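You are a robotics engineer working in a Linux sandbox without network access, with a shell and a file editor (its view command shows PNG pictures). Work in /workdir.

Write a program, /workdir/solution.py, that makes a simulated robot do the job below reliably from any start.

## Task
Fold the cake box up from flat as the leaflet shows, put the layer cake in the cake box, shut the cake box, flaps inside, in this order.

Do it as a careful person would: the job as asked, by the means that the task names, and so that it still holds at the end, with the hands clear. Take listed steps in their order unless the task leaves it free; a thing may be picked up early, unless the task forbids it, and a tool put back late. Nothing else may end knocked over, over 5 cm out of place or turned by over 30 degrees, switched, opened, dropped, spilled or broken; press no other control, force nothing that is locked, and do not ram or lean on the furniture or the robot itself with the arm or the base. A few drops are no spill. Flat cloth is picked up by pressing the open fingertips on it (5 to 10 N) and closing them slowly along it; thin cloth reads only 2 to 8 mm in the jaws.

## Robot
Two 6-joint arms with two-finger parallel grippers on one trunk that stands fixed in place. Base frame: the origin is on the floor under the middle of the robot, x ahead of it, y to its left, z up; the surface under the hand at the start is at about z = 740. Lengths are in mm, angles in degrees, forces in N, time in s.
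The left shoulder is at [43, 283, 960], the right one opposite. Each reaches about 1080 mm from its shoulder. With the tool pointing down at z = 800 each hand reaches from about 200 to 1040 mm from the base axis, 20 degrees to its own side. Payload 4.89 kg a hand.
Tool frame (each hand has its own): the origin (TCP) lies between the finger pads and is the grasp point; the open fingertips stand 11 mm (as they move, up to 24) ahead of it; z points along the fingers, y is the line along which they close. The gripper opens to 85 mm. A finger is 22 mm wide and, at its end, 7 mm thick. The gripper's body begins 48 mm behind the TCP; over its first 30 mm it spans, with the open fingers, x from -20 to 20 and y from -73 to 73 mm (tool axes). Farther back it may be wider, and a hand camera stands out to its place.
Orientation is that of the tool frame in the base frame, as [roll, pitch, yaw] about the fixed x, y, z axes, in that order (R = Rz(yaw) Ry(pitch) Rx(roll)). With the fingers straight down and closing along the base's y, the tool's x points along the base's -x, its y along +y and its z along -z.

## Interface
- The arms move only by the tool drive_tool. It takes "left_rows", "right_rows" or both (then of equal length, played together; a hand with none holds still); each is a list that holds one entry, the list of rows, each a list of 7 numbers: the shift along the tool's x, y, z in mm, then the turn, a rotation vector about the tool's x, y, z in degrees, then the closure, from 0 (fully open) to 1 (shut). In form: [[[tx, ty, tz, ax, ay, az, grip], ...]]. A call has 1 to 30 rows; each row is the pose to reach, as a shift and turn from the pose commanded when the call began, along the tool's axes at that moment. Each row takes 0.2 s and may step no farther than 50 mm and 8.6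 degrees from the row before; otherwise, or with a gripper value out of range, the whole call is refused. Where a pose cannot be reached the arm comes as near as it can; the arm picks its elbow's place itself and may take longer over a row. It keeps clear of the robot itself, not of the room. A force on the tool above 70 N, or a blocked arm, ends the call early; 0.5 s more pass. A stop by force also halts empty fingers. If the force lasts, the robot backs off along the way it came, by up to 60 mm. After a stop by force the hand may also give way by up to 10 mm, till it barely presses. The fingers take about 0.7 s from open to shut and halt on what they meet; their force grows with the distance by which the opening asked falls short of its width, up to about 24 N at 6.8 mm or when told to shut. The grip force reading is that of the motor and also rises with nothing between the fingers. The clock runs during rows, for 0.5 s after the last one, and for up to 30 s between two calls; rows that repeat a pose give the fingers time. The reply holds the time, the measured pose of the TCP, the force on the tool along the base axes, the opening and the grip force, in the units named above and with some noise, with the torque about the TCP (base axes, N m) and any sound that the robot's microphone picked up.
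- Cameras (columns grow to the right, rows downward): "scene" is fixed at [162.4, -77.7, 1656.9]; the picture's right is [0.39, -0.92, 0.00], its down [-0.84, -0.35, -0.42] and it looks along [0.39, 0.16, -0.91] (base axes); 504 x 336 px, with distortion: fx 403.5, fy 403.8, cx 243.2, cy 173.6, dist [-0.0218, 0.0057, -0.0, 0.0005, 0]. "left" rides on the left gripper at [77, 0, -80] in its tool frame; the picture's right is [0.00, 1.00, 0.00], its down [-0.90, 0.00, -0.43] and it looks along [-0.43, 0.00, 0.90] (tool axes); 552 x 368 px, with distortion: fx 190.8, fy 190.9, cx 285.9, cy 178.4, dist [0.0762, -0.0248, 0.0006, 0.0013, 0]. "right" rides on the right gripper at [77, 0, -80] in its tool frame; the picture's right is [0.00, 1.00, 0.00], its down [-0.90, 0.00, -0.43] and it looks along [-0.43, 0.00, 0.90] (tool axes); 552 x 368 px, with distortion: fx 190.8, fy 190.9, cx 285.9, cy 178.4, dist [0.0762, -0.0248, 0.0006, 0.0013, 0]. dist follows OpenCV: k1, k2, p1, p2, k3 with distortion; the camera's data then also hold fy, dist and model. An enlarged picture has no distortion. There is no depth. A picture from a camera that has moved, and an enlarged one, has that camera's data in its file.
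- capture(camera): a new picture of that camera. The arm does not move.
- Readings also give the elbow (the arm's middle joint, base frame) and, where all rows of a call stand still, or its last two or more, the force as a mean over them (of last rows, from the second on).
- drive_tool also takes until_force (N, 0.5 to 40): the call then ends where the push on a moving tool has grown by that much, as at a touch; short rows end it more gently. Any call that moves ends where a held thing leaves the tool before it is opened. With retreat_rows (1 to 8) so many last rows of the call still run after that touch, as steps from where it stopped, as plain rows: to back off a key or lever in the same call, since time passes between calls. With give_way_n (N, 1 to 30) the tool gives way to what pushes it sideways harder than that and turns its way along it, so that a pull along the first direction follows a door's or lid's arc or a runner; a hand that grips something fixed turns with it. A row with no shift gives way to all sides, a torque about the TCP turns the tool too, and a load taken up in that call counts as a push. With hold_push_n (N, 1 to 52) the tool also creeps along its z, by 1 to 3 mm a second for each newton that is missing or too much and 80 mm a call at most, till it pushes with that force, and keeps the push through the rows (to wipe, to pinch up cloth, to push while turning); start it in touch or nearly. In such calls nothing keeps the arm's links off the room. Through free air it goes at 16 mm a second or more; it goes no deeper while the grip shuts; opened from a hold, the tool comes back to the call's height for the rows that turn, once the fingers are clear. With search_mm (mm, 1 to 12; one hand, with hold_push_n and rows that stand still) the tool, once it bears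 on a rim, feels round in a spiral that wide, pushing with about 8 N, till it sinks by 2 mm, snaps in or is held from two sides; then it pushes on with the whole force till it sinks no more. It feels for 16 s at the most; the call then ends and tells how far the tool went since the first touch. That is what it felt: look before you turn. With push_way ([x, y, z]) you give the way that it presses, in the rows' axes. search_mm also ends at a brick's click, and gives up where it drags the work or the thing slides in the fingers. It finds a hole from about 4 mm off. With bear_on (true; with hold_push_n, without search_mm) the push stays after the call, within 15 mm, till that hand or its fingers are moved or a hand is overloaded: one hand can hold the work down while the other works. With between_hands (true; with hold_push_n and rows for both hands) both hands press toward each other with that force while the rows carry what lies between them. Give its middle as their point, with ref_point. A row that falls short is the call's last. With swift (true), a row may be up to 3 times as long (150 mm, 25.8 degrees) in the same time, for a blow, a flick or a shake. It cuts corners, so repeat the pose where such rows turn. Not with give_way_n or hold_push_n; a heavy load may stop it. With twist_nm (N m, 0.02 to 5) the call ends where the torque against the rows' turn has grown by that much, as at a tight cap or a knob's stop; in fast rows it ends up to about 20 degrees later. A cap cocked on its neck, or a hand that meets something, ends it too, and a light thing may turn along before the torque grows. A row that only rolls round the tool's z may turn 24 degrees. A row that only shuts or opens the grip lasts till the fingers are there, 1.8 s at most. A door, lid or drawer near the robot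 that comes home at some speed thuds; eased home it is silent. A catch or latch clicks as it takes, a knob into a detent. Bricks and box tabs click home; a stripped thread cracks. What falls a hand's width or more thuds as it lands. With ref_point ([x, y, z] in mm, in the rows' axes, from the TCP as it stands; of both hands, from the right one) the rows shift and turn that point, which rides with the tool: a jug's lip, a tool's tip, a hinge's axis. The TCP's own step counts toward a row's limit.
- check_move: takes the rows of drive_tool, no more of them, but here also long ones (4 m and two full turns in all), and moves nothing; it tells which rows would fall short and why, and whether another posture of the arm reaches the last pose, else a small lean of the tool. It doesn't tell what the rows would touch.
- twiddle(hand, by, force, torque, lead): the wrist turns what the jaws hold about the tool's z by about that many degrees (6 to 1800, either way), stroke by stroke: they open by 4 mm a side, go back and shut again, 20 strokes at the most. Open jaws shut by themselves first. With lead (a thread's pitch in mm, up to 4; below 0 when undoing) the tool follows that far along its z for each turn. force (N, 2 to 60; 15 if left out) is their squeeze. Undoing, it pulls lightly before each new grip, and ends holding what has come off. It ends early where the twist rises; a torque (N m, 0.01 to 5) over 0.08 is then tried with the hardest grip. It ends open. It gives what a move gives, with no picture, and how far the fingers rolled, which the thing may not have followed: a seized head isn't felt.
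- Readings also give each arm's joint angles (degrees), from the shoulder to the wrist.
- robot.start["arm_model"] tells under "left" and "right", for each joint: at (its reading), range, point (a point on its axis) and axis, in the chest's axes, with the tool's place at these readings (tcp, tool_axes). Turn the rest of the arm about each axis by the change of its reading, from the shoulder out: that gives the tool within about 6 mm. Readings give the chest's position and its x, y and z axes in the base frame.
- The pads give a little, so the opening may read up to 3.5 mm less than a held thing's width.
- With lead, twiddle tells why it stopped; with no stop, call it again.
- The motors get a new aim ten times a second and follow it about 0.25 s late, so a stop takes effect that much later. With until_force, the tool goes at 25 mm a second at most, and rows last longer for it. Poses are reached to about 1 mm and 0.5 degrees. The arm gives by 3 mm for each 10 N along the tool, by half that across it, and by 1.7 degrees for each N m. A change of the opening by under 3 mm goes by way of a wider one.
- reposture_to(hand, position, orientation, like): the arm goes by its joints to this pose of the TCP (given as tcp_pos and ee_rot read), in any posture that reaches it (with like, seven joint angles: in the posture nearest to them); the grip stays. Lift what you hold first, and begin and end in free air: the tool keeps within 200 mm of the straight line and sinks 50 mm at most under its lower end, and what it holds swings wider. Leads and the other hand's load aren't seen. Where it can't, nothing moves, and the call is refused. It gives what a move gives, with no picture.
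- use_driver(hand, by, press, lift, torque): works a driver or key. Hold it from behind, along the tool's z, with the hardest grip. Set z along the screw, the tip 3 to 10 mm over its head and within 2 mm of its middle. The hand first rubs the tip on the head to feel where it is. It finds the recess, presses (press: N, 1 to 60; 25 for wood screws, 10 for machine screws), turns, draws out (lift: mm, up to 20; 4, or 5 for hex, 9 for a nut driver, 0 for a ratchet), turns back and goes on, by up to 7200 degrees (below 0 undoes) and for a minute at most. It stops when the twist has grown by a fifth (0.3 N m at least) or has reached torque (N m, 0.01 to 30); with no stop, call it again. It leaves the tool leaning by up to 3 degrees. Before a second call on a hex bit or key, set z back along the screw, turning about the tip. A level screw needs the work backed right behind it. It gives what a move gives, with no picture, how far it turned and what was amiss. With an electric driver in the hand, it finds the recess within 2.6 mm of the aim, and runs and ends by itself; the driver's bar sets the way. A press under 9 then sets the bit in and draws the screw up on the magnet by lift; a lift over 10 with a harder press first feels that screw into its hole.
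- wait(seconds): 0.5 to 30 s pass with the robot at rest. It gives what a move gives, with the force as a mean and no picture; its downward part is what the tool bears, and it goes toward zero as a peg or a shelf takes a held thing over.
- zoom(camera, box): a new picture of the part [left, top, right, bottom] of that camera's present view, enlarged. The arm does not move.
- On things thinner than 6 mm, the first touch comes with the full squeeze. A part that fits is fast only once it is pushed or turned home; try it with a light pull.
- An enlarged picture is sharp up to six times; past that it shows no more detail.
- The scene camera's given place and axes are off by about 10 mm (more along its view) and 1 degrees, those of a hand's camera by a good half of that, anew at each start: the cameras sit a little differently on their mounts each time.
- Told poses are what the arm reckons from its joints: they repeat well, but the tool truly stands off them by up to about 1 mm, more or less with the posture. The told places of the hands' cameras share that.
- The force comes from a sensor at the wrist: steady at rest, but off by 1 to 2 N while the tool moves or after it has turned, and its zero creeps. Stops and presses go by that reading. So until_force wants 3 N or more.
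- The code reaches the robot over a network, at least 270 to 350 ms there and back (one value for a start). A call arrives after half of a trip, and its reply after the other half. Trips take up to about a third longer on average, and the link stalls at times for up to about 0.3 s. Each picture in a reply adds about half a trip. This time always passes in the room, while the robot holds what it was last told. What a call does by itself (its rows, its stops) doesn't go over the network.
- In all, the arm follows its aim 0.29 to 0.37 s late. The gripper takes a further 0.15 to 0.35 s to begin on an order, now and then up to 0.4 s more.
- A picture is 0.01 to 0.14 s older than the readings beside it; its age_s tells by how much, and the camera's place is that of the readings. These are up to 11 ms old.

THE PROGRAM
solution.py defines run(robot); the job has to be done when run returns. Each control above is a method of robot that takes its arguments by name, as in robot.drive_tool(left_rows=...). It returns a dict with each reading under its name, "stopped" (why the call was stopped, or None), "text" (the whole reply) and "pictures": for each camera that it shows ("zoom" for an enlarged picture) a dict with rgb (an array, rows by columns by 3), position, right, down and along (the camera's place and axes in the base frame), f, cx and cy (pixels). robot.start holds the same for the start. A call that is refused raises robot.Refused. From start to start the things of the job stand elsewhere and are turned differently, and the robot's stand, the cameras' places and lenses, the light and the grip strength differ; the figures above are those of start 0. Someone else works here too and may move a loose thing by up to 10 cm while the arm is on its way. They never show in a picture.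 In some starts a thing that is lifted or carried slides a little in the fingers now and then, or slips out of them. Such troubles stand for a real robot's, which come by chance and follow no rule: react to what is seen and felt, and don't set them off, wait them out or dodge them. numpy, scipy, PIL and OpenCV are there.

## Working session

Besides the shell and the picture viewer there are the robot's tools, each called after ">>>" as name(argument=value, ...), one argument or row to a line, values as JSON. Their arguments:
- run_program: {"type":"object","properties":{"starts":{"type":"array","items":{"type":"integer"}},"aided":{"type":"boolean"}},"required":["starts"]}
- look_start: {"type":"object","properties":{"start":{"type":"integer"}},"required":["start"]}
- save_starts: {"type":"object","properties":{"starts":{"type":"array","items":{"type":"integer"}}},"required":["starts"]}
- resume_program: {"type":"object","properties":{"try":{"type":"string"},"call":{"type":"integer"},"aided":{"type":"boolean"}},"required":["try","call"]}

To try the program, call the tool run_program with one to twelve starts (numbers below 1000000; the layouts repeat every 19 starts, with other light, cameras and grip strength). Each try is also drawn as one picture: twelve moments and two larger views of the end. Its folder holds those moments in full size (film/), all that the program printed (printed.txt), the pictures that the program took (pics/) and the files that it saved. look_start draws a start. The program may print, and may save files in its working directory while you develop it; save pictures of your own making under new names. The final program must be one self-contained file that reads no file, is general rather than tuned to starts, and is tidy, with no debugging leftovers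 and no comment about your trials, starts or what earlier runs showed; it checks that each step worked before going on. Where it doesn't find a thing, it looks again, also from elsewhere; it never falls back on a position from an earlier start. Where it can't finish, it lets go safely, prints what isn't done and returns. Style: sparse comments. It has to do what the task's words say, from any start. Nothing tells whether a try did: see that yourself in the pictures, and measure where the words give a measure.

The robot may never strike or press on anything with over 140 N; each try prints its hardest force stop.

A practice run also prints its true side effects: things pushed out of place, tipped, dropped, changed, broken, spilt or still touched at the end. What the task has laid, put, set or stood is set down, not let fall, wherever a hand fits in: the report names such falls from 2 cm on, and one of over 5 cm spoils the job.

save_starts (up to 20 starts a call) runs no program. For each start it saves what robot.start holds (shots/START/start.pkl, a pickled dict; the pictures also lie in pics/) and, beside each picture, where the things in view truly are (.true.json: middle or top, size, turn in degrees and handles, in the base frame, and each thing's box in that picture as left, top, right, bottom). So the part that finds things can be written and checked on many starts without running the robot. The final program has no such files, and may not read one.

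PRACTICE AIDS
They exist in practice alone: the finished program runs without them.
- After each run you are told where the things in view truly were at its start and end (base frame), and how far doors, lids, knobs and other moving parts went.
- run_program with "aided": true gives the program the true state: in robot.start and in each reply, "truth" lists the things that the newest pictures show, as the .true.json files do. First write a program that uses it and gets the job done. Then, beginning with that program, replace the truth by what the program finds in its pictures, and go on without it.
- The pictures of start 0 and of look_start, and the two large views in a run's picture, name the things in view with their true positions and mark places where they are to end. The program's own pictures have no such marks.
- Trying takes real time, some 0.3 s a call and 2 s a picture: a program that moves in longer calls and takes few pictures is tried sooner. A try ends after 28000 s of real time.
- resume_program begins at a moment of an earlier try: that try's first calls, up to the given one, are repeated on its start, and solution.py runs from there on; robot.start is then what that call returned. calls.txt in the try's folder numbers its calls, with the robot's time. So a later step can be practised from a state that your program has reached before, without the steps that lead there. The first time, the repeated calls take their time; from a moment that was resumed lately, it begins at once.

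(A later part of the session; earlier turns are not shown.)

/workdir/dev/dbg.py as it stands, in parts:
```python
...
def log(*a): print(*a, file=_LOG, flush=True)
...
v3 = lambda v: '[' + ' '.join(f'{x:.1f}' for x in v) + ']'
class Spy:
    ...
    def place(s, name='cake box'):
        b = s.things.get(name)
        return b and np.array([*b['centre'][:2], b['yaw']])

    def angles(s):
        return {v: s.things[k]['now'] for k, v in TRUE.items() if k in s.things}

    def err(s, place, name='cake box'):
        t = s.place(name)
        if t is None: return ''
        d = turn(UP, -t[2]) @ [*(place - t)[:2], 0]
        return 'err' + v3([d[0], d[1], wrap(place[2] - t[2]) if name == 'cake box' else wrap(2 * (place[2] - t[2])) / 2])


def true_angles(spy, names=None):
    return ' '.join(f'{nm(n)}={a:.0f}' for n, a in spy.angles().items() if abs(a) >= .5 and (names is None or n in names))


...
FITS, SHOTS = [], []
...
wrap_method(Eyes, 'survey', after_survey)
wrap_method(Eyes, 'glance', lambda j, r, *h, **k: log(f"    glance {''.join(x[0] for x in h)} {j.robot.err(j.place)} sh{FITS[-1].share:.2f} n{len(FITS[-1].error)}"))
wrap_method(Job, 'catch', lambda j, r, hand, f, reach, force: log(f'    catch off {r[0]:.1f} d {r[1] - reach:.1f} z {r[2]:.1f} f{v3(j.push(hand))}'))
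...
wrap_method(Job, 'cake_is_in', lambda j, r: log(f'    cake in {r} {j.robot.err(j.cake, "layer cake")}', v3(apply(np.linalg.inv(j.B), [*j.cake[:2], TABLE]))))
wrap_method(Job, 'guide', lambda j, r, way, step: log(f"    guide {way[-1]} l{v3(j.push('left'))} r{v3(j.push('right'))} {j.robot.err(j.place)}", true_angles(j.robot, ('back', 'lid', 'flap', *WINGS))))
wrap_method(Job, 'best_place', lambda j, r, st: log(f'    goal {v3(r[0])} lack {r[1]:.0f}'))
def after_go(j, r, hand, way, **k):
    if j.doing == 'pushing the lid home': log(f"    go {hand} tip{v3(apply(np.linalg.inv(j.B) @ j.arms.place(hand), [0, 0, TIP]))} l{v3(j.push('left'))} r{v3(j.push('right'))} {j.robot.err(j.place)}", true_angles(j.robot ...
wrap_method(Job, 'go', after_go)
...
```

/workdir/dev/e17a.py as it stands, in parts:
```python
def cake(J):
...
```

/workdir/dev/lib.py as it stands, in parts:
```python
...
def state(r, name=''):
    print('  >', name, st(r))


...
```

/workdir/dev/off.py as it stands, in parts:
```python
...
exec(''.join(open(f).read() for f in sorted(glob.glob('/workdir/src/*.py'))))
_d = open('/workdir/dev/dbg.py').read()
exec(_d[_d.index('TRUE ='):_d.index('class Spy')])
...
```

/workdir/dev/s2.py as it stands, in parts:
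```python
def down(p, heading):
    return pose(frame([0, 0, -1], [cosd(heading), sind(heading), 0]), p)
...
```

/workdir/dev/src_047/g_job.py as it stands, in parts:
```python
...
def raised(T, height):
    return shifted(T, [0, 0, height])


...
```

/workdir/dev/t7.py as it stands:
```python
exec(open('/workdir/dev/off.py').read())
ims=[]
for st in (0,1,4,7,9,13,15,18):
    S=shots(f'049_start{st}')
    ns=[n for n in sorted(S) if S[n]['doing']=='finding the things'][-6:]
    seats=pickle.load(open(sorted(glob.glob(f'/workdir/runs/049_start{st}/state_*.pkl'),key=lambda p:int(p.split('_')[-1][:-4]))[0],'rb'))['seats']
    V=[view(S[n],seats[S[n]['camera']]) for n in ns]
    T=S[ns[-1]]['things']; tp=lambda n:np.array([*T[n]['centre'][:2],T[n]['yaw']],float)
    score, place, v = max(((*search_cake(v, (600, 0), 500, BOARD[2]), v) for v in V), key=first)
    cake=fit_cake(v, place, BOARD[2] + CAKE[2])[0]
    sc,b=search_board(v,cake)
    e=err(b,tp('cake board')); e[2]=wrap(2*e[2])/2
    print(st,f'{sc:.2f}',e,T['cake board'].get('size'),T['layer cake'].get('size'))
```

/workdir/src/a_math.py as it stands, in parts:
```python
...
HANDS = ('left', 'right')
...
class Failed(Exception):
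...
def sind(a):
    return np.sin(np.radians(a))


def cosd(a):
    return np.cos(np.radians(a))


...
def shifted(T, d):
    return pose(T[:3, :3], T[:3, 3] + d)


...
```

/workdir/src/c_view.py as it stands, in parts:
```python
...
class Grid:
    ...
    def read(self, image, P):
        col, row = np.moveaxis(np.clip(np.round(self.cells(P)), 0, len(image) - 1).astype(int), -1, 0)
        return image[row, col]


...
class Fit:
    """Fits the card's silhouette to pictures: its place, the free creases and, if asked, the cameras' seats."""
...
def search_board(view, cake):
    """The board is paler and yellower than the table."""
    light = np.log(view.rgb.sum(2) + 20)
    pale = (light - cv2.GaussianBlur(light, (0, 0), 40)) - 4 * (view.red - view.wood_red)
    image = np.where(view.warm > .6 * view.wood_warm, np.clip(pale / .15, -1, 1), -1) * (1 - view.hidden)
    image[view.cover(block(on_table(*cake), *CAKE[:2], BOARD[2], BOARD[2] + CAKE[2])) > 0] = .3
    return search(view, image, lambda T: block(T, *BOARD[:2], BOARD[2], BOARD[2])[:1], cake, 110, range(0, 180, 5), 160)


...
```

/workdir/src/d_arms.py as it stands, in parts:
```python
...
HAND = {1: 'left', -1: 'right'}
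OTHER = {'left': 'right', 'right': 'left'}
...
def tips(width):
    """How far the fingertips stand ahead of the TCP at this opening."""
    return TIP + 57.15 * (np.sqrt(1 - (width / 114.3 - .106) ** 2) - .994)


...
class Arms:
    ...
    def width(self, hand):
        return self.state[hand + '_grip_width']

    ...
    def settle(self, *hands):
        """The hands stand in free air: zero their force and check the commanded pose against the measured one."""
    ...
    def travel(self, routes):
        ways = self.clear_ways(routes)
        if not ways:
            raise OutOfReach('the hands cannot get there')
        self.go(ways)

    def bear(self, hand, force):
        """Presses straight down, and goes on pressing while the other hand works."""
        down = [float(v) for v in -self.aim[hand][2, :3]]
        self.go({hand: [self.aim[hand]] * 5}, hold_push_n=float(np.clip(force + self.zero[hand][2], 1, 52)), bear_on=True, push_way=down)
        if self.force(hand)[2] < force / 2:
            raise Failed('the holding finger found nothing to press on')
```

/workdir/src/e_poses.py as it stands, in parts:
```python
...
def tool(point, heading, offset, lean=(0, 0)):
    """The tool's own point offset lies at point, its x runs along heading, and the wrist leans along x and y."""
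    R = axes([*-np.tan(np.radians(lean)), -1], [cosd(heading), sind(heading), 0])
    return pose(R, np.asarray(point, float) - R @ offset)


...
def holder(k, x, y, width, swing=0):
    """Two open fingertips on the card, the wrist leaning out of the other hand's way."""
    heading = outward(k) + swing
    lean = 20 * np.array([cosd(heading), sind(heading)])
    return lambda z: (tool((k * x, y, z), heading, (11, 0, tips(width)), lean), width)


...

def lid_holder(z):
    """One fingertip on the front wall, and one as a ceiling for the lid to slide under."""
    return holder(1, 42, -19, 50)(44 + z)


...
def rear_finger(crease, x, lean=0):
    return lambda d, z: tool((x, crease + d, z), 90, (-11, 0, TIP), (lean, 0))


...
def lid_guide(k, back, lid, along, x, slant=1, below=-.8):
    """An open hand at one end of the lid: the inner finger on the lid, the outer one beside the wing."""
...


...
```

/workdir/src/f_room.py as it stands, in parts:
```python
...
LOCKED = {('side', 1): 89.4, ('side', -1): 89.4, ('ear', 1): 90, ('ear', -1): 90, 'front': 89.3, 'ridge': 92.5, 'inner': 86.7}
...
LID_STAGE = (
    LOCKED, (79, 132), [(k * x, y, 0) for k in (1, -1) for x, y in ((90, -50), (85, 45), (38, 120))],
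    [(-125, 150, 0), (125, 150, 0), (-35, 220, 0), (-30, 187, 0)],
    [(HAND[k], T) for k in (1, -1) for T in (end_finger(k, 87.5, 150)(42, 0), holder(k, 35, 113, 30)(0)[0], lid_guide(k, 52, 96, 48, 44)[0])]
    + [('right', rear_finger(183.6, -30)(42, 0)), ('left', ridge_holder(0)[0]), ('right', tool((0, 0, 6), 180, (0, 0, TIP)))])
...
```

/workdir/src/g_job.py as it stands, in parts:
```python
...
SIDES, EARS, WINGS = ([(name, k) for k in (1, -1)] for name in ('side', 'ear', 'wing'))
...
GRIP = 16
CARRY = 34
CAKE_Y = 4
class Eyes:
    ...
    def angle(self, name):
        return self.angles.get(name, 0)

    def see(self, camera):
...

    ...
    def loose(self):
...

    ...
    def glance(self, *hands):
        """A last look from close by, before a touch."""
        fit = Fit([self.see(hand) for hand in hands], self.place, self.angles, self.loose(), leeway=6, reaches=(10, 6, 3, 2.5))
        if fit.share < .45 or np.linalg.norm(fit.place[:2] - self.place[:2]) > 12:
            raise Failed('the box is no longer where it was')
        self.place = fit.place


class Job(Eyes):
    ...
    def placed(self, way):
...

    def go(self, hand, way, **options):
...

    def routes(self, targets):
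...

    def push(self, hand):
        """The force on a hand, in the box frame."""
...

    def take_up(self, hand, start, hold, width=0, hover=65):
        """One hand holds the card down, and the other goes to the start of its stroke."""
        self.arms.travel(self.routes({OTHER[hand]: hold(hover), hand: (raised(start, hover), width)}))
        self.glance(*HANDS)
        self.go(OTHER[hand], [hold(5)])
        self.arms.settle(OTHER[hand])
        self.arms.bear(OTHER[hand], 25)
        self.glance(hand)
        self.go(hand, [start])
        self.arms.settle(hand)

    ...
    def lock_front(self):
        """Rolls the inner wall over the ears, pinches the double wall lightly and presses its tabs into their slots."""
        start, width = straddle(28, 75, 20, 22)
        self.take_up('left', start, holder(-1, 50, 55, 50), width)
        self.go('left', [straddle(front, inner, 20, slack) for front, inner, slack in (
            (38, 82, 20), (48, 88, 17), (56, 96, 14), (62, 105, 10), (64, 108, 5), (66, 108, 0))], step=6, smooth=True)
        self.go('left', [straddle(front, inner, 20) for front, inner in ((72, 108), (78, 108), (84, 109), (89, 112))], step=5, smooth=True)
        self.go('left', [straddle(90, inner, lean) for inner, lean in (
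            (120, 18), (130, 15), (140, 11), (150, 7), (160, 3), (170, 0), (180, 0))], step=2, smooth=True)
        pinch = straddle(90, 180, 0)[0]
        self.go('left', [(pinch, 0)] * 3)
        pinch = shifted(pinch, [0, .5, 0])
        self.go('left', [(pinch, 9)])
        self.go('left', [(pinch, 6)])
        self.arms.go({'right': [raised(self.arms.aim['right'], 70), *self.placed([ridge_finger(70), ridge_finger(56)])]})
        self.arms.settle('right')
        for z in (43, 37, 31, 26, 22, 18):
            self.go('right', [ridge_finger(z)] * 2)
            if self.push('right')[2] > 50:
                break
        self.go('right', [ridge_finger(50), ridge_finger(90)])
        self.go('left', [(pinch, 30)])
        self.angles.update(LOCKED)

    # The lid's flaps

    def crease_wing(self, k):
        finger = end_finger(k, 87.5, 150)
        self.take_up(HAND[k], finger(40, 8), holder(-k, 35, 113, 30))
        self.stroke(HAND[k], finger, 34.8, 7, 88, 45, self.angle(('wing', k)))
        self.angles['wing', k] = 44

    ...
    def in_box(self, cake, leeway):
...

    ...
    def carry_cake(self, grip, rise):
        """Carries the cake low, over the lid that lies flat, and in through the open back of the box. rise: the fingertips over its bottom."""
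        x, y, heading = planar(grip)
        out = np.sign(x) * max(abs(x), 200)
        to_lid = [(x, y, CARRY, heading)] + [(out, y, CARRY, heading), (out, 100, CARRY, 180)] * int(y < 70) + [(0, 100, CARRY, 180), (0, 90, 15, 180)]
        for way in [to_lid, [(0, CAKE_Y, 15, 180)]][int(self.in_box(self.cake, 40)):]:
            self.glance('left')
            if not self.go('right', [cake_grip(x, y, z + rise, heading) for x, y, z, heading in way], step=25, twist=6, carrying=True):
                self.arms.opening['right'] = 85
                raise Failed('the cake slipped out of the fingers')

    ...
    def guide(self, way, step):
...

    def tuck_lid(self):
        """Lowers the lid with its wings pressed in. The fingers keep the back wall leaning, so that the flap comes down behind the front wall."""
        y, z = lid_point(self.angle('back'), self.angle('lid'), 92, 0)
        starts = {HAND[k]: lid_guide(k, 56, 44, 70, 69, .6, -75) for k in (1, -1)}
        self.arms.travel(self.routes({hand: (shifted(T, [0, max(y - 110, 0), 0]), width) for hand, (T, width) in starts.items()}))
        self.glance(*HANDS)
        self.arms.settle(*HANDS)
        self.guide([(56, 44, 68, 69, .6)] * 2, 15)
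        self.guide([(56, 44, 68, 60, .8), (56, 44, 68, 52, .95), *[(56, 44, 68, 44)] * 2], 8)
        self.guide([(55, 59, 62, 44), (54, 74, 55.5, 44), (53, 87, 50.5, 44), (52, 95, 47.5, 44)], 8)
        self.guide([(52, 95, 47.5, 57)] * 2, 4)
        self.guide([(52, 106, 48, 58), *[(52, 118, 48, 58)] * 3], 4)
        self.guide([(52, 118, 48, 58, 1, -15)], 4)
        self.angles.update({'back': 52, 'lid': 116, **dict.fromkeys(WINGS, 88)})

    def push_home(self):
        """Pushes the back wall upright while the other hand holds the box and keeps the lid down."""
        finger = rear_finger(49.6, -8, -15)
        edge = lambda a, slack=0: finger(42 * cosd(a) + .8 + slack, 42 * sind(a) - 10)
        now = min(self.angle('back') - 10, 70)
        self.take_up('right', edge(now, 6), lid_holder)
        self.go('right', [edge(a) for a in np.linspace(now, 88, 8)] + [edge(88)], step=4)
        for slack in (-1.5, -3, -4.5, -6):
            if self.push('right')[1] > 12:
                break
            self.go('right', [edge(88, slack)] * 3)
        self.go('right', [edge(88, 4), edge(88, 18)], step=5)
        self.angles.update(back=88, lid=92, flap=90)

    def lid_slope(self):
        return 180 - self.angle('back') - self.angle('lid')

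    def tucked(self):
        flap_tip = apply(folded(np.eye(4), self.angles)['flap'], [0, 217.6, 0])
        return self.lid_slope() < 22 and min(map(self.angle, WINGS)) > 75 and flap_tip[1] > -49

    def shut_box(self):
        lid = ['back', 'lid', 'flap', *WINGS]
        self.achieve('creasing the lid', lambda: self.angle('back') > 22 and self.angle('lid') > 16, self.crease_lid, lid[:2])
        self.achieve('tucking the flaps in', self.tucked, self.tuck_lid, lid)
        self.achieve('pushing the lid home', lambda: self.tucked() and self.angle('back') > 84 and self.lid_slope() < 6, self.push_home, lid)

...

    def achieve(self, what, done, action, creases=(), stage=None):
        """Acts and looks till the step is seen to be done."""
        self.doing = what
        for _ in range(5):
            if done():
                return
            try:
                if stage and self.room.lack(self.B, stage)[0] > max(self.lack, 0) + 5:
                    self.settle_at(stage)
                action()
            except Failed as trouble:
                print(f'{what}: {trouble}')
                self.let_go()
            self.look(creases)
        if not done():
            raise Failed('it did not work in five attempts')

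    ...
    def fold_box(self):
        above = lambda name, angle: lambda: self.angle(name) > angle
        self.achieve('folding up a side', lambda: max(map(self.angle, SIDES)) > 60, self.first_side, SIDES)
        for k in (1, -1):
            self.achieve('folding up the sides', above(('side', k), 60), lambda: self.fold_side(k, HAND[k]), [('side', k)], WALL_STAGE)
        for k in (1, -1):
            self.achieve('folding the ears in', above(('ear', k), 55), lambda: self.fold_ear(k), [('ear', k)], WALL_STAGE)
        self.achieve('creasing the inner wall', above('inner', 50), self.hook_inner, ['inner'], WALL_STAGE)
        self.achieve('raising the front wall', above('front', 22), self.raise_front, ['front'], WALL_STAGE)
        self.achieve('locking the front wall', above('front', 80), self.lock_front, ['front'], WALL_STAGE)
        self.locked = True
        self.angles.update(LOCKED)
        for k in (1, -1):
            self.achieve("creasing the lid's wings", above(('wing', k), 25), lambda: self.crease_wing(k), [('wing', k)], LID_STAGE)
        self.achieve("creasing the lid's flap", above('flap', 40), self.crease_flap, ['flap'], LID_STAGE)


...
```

```bash
cd /workdir && cp -r src dev/src_049 && python3 - <<'E'
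import re
def sub(f,a,b):
    s=open(f).read(); assert s.count(a)==1,(f,a,s.count(a)); open(f,'w').write(s.replace(a,b))
g='src/g_job.py'
sub('src/c_view.py',"cake, 110, range(0, 180, 5), 160)","cake, 30, cake[2] + np.arange(-20, 21, 4), 160)")
sub('src/c_view.py','"""The board is paler and yellower than the table."""','"""The board under the cake is paler and yellower than the table."""')
sub(g,'''        """A last look from close by, before a touch."""
        fit = Fit([self.see(hand) for hand in hands], self.place, self.angles, self.loose(), leeway=6, reaches=(10, 6, 3, 2.5))
        if fit.share < .45 or np.linalg.norm(fit.place[:2] - self.place[:2]) > 12:
            raise Failed('the box is no longer where it was')
        self.place = fit.place
''','''        """Makes sure, from close by and just before a touch, that nobody has moved the box."""
        fit = Fit([self.see(hand) for hand in hands], self.place, self.angles, self.loose(), leeway=6, reaches=(10, 6, 3, 2.5))
        if fit.share < .45 or np.linalg.norm(fit.place[:2] - self.place[:2]) > 5:
            raise Failed('the box is no longer where it was')
''')
sub(g,'''        self.arms.bear(OTHER[hand], 25)
        self.glance(hand)
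''','''        self.arms.bear(OTHER[hand], 25)
''')
sub(g,"CARRY = 34","CARRY = 44")
sub(g,'''        to_lid = [(x, y, CARRY, heading)] + [(out, y, CARRY, heading), (out, 100, CARRY, 180)] * int(y < 70) + [(0, 100, CARRY, 180), (0, 90, 15, 180)]
        for way in [to_lid, [(0, CAKE_Y, 15, 180)]][int(self.in_box(self.cake, 40)):]:
''','''        round_side = [(out, y, CARRY, heading), (out, 88, CARRY, 180)] if y < 70 or abs(x) > 170 else []
        to_lid = [(x, y, CARRY, heading), *round_side, (0, 88, CARRY, 180), (0, 80, 28, 180)]
        for way in [to_lid, [(0, CAKE_Y, 28, 180)]][int(self.in_box(self.cake, 40)):]:
''')
s=open(g).read()
a=s.index('    def tuck_lid(self):'); b=s.index('    def lid_slope(self):')
s=s[:a]+'''    def tuck_lid(self):
        """Lowers the lid with its wings pressed in. The fingers keep the back wall leaning, so that the flap comes down behind the front wall."""
        rest = np.array([self.angle('back'), self.angle('lid')])
        gap = 25 + 30 * max(-cosd(self.lid_slope()), 0)
        starts = {HAND[k]: lid_guide(k, *rest, 62, 62, .6, -gap) for k in (1, -1)}
        self.arms.travel(self.routes({hand: (raised(T, 70), width) for hand, (T, width) in starts.items()}))
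        self.glance(*HANDS)
        self.guide([(*rest, 62, 62, .6, -gap)], 25)
        self.arms.settle(*HANDS)
        steep = [*rest + np.array([.58, .42]) * max(self.lid_slope() - 80, 0), 68]
        self.guide([(*steep, 62, .6)] * 2, 12)
        self.guide([(*steep, 56, .8), (*steep, 49, .95), *[(*steep, 41)] * 2], 8)
        self.guide([(*stop, 41) for stop in np.linspace(steep, (52, 95, 47.5), 5)[[1, 2, 3, 4, 4, 4]]], 8)
        if sum(self.push(hand)[2] for hand in HANDS) > 9:
            raise Failed('a wing met the side instead of entering')
        self.guide([(52, 95, 47.5, 57)] * 2, 4)
        self.guide([(52, 106, 48, 58), *[(52, 118, 48, 58)] * 3], 4)
        self.guide([(52, 118, 48, 58, 1, -15)], 4)
        self.angles.update({'back': 47, 'lid': 120, **dict.fromkeys(WINGS, 88)})

    def push_home(self):
        """Pushes the back wall upright while the other hand stops the box and keeps the lid down."""
        finger = rear_finger(49.6, -3, -20)
        edge = lambda a, slack=0: finger(42 * cosd(a) + .8 + slack, 42 * sind(a) - 10)
        now = min(self.angle('back') - 10, 70)
        self.arms.travel(self.routes({'left': lid_stop(65), 'right': (raised(edge(now, 6), 65), 0)}))
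        self.glance(*HANDS)
        self.arms.go({'left': self.placed([lid_stop(15), lid_stop(0)]), 'right': self.placed([edge(now, 6)])}, step=15)
        self.arms.settle('right')
        self.go('right', [edge(a) for a in np.linspace(now, 88, 8)] + [edge(88, -3)] * 3, step=4)
        for slack in (-4.5, -6, -7.5, -9, -10.5):
            if self.push('right')[1] > 9:
                break
            self.go('right', [edge(88, slack)] * 3)
        self.go('right', [edge(88, 2), edge(88, 16)], step=5)
        self.go('left', [shifted(lid_stop(15)[0], [0, -4, 0])], step=5)
        self.angles.update(back=88, lid=92, flap=86)

'''+s[b:]
open(g,'w').write(s)
sub('src/e_poses.py','''def lid_holder(z):
    """One fingertip on the front wall, and one as a ceiling for the lid to slide under."""
    return holder(1, 42, -19, 50)(44 + z)
''','''def lid_stop(z):
    """One fingertip before the front wall, and one as a ceiling for the lid to slide under."""
    return tool((8, 6, 43.3 + z), 0, (11, -30, tips(60)), (20, -10)), 60
''')
sub(g,'''        self.angles.update(LOCKED)
        for k in (1, -1):
            self.achieve("creasing the lid's wings", above(('wing', k), 25), lambda: self.crease_wing(k), [('wing', k)], LID_STAGE)
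        self.achieve("creasing the lid's flap", above('flap', 40), self.crease_flap, ['flap'], LID_STAGE)
''','''        self.angles.update(LOCKED)
        self.raise_flaps()

    def raise_flaps(self):
        for k in (1, -1):
            self.achieve("creasing the lid's wings", self.above(('wing', k), 33), lambda: self.crease_wing(k), [('wing', k)], LID_STAGE)
        self.achieve("creasing the lid's flap", self.above('flap', 50), self.crease_flap, ['flap'], LID_STAGE)
''')
s=open(g).read()
s=s.replace("        above = lambda name, angle: lambda: self.angle(name) > angle\n","")
s=re.sub(r", above\(",", self.above(",s)
s=s.replace('''    def achieve(self, what,''','''    def above(self, name, angle):
        return lambda: self.angle(name) > angle

    def achieve(self, what,''')
s=s.replace('''        lid = ['back', 'lid', 'flap', *WINGS]
''','''        lid = ['back', 'lid', 'flap', *WINGS]
        self.raise_flaps()
''')
s=s.replace("self.crease_lid, lid[:2])","self.crease_lid, lid[:2], LID_STAGE)")
open(g,'w').write(s)
d='dev/dbg.py'
sub(d,'''    if j.doing == 'pushing the lid home': log(''','''    if j.doing == 'locking the front wall': log(f"    go {hand} w{j.arms.width('left'):.1f}/{j.arms.opening['left']:.1f} g{j.arms.state['left_gripper_force']:.0f} l{v3(j.push('left'))} r{v3(j.push('right'))} {j.robot.err(j.place)}", true_angles(j.robot, ('front', 'ridge', 'inner', *EARS)))
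    if j.doing == 'creasing the lid' and hand == 'right': log(f"    go r{v3(j.push('right'))} {j.robot.err(j.place)}", true_angles(j.robot, ('back', 'lid', 'flap', *WINGS)))
    if j.doing == 'pushing the lid home': log(''')
sub(d,'''f"    guide {way[-1]} l''','''f"    guide {v3(way[-1])} l''')
sub(d,'''log(f"    glance {''.join(x[0] for x in h)} {j.robot.err(j.place)} sh''','''log(f"    glance {''.join(x[0] for x in h)} {j.robot.err(FITS[-1].place)} d{np.linalg.norm((FITS[-1].place - j.place)[:2]):.1f} sh''')
E
dev/build.sh dbg.py && timeout 550 python3 dev/fake.py 19 2>&1 | tail -32; python3 dev/t7.py
```

```text
    glance lr err[110.9 48.2 130.0] d0.1 sh1.00 n412
    go r[0.0 7.0 1.5] err[110.8 48.2 130.0] 
    go r[0.0 7.0 1.5] err[110.8 48.2 130.0] 
    go r[0.0 7.0 1.5] err[110.8 48.2 130.0] 
    go r[0.0 0.0 1.5] err[110.8 48.2 130.0] 
    go r[0.0 0.0 1.5] err[110.8 48.2 130.0] 
    go r[0.0 7.0 1.5] err[110.8 48.2 130.0] 
  look #178 t278 [553.1 115.7 90.0] err[111.0 48.4 130.0] sh1.00 s+=89/-0 s-=89/-0 e-=90/-0 ridge=92/-0 inner=87/-0 front=89/-0 w+=36/0 w-=36/0 flap=63/0 back=38/0 lid=35/0
tuck_lid [] #178
    glance lr err[111.1 48.5 130.0] d0.1 sh1.00 n660
    guide [37.6 35.1 62.0 62.0 0.6 -33.9] l[7.0 7.0 1.5] r[-7.0 7.0 1.5] err[111.0 48.4 130.0] 
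    guide [53.4 46.6 68.0 62.0 0.6] l[7.0 7.0 1.5] r[-7.0 7.0 1.5] err[111.0 48.4 130.0] 
    guide [53.4 46.6 68.0 41.0] l[0.0 7.0 1.5] r[0.0 7.0 1.5] err[111.0 48.4 130.0] 
    guide [52.0 95.0 47.5 41.0] l[0.0 0.0 1.5] r[0.0 0.0 1.5] err[111.0 48.4 130.0] 
    guide [52.0 95.0 47.5 57.0] l[7.0 0.0 1.5] r[-7.0 0.0 1.5] err[111.0 48.4 130.0] 
    guide [52.0 118.0 48.0 58.0] l[7.0 0.0 1.5] r[-7.0 0.0 1.5] err[111.0 48.4 130.0] 
    guide [52.0 118.0 48.0 58.0 1.0 -15.0] l[7.0 0.0 1.5] r[-7.0 0.0 1.5] err[111.0 48.4 130.0] 
  look #192 t302 [553.3 115.7 90.0] err[111.1 48.5 130.0] sh1.00 s+=89/-0 s-=89/-0 e-=90/-0 ridge=92/-0 inner=87/-0 front=89/-0 w+=88/0 w-=88/0 flap=63/0 back=46/0 lid=120/0
push_home [] #192
    glance lr err[111.0 48.5 130.0] d0.1 sh1.00 n521
    go right tip[-3.0 59.9 32.0] l[0.0 0.0 1.5] r[0.0 7.0 1.5] err[111.1 48.5 130.0] 
    go right tip[-3.0 58.4 32.0] l[0.0 0.0 1.5] r[0.0 7.0 1.5] err[111.1 48.5 130.0] 
    go right tip[-3.0 56.9 32.0] l[0.0 0.0 1.5] r[0.0 7.0 1.5] err[111.1 48.5 130.0] 
    go right tip[-3.0 55.4 32.0] l[0.0 0.0 1.5] r[0.0 7.0 1.5] err[111.1 48.5 130.0] 
    go right tip[-3.0 53.9 32.0] l[0.0 0.0 1.5] r[0.0 7.0 1.5] err[111.1 48.5 130.0] 
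    go right tip[-3.0 52.4 32.0] l[0.0 0.0 1.5] r[0.0 7.0 1.5] err[111.1 48.5 130.0] 
    go right tip[-3.0 78.9 32.0] l[0.0 0.0 1.5] r[0.0 7.0 1.5] err[111.1 48.5 130.0] 
    go left tip[-4.0 -27.4 52.2] l[0.0 0.0 1.5] r[0.0 7.0 1.5] err[111.1 48.5 130.0] 
  look #208 t330 [553.6 115.7 90.0] err[111.3 48.7 130.0] sh1.00 s+=89/-0 s-=89/-0 e-=90/-0 ridge=92/-0 inner=87/-0 front=89/-0 w+=88/0 w-=88/0 flap=86/0 back=88/0 lid=92/0
PRINT The box is folded up and shut, with the cake in it.
end #209 t333 
 10.137704372406006
0 0.63 [-0.7 -0.9 -0.6] [200.0, 130.0, 12.0] [140.0, 52.0, 30.0]
1 0.56 [2.4 0.  0. ] [200.0, 130.0, 12.0] [140.0, 52.0, 30.0]
4 0.63 [ 1.7  1.2 -0.2] [200.0, 130.0, 12.0] [140.0, 52.0, 30.0]
7 0.65 [0.5 0.4 0. ] [200.0, 130.0, 12.0] [140.0, 52.0, 30.0]
9 0.63 [ 1.8 -2.5  0.4] [200.0, 130.0, 12.0] [140.0, 52.0, 30.0]
13 0.24 [ 1.  -1.6 -1.1] [200.0, 130.0, 12.0] [140.0, 52.0, 30.0]
15 0.59 [-0.4  2.1  0.4] [200.0, 130.0, 12.0] [140.0, 52.0, 30.0]
18 0.41 [-0.9  1.   0.1] [200.0, 130.0, 12.0] [140.0, 52.0, 30.0]
```

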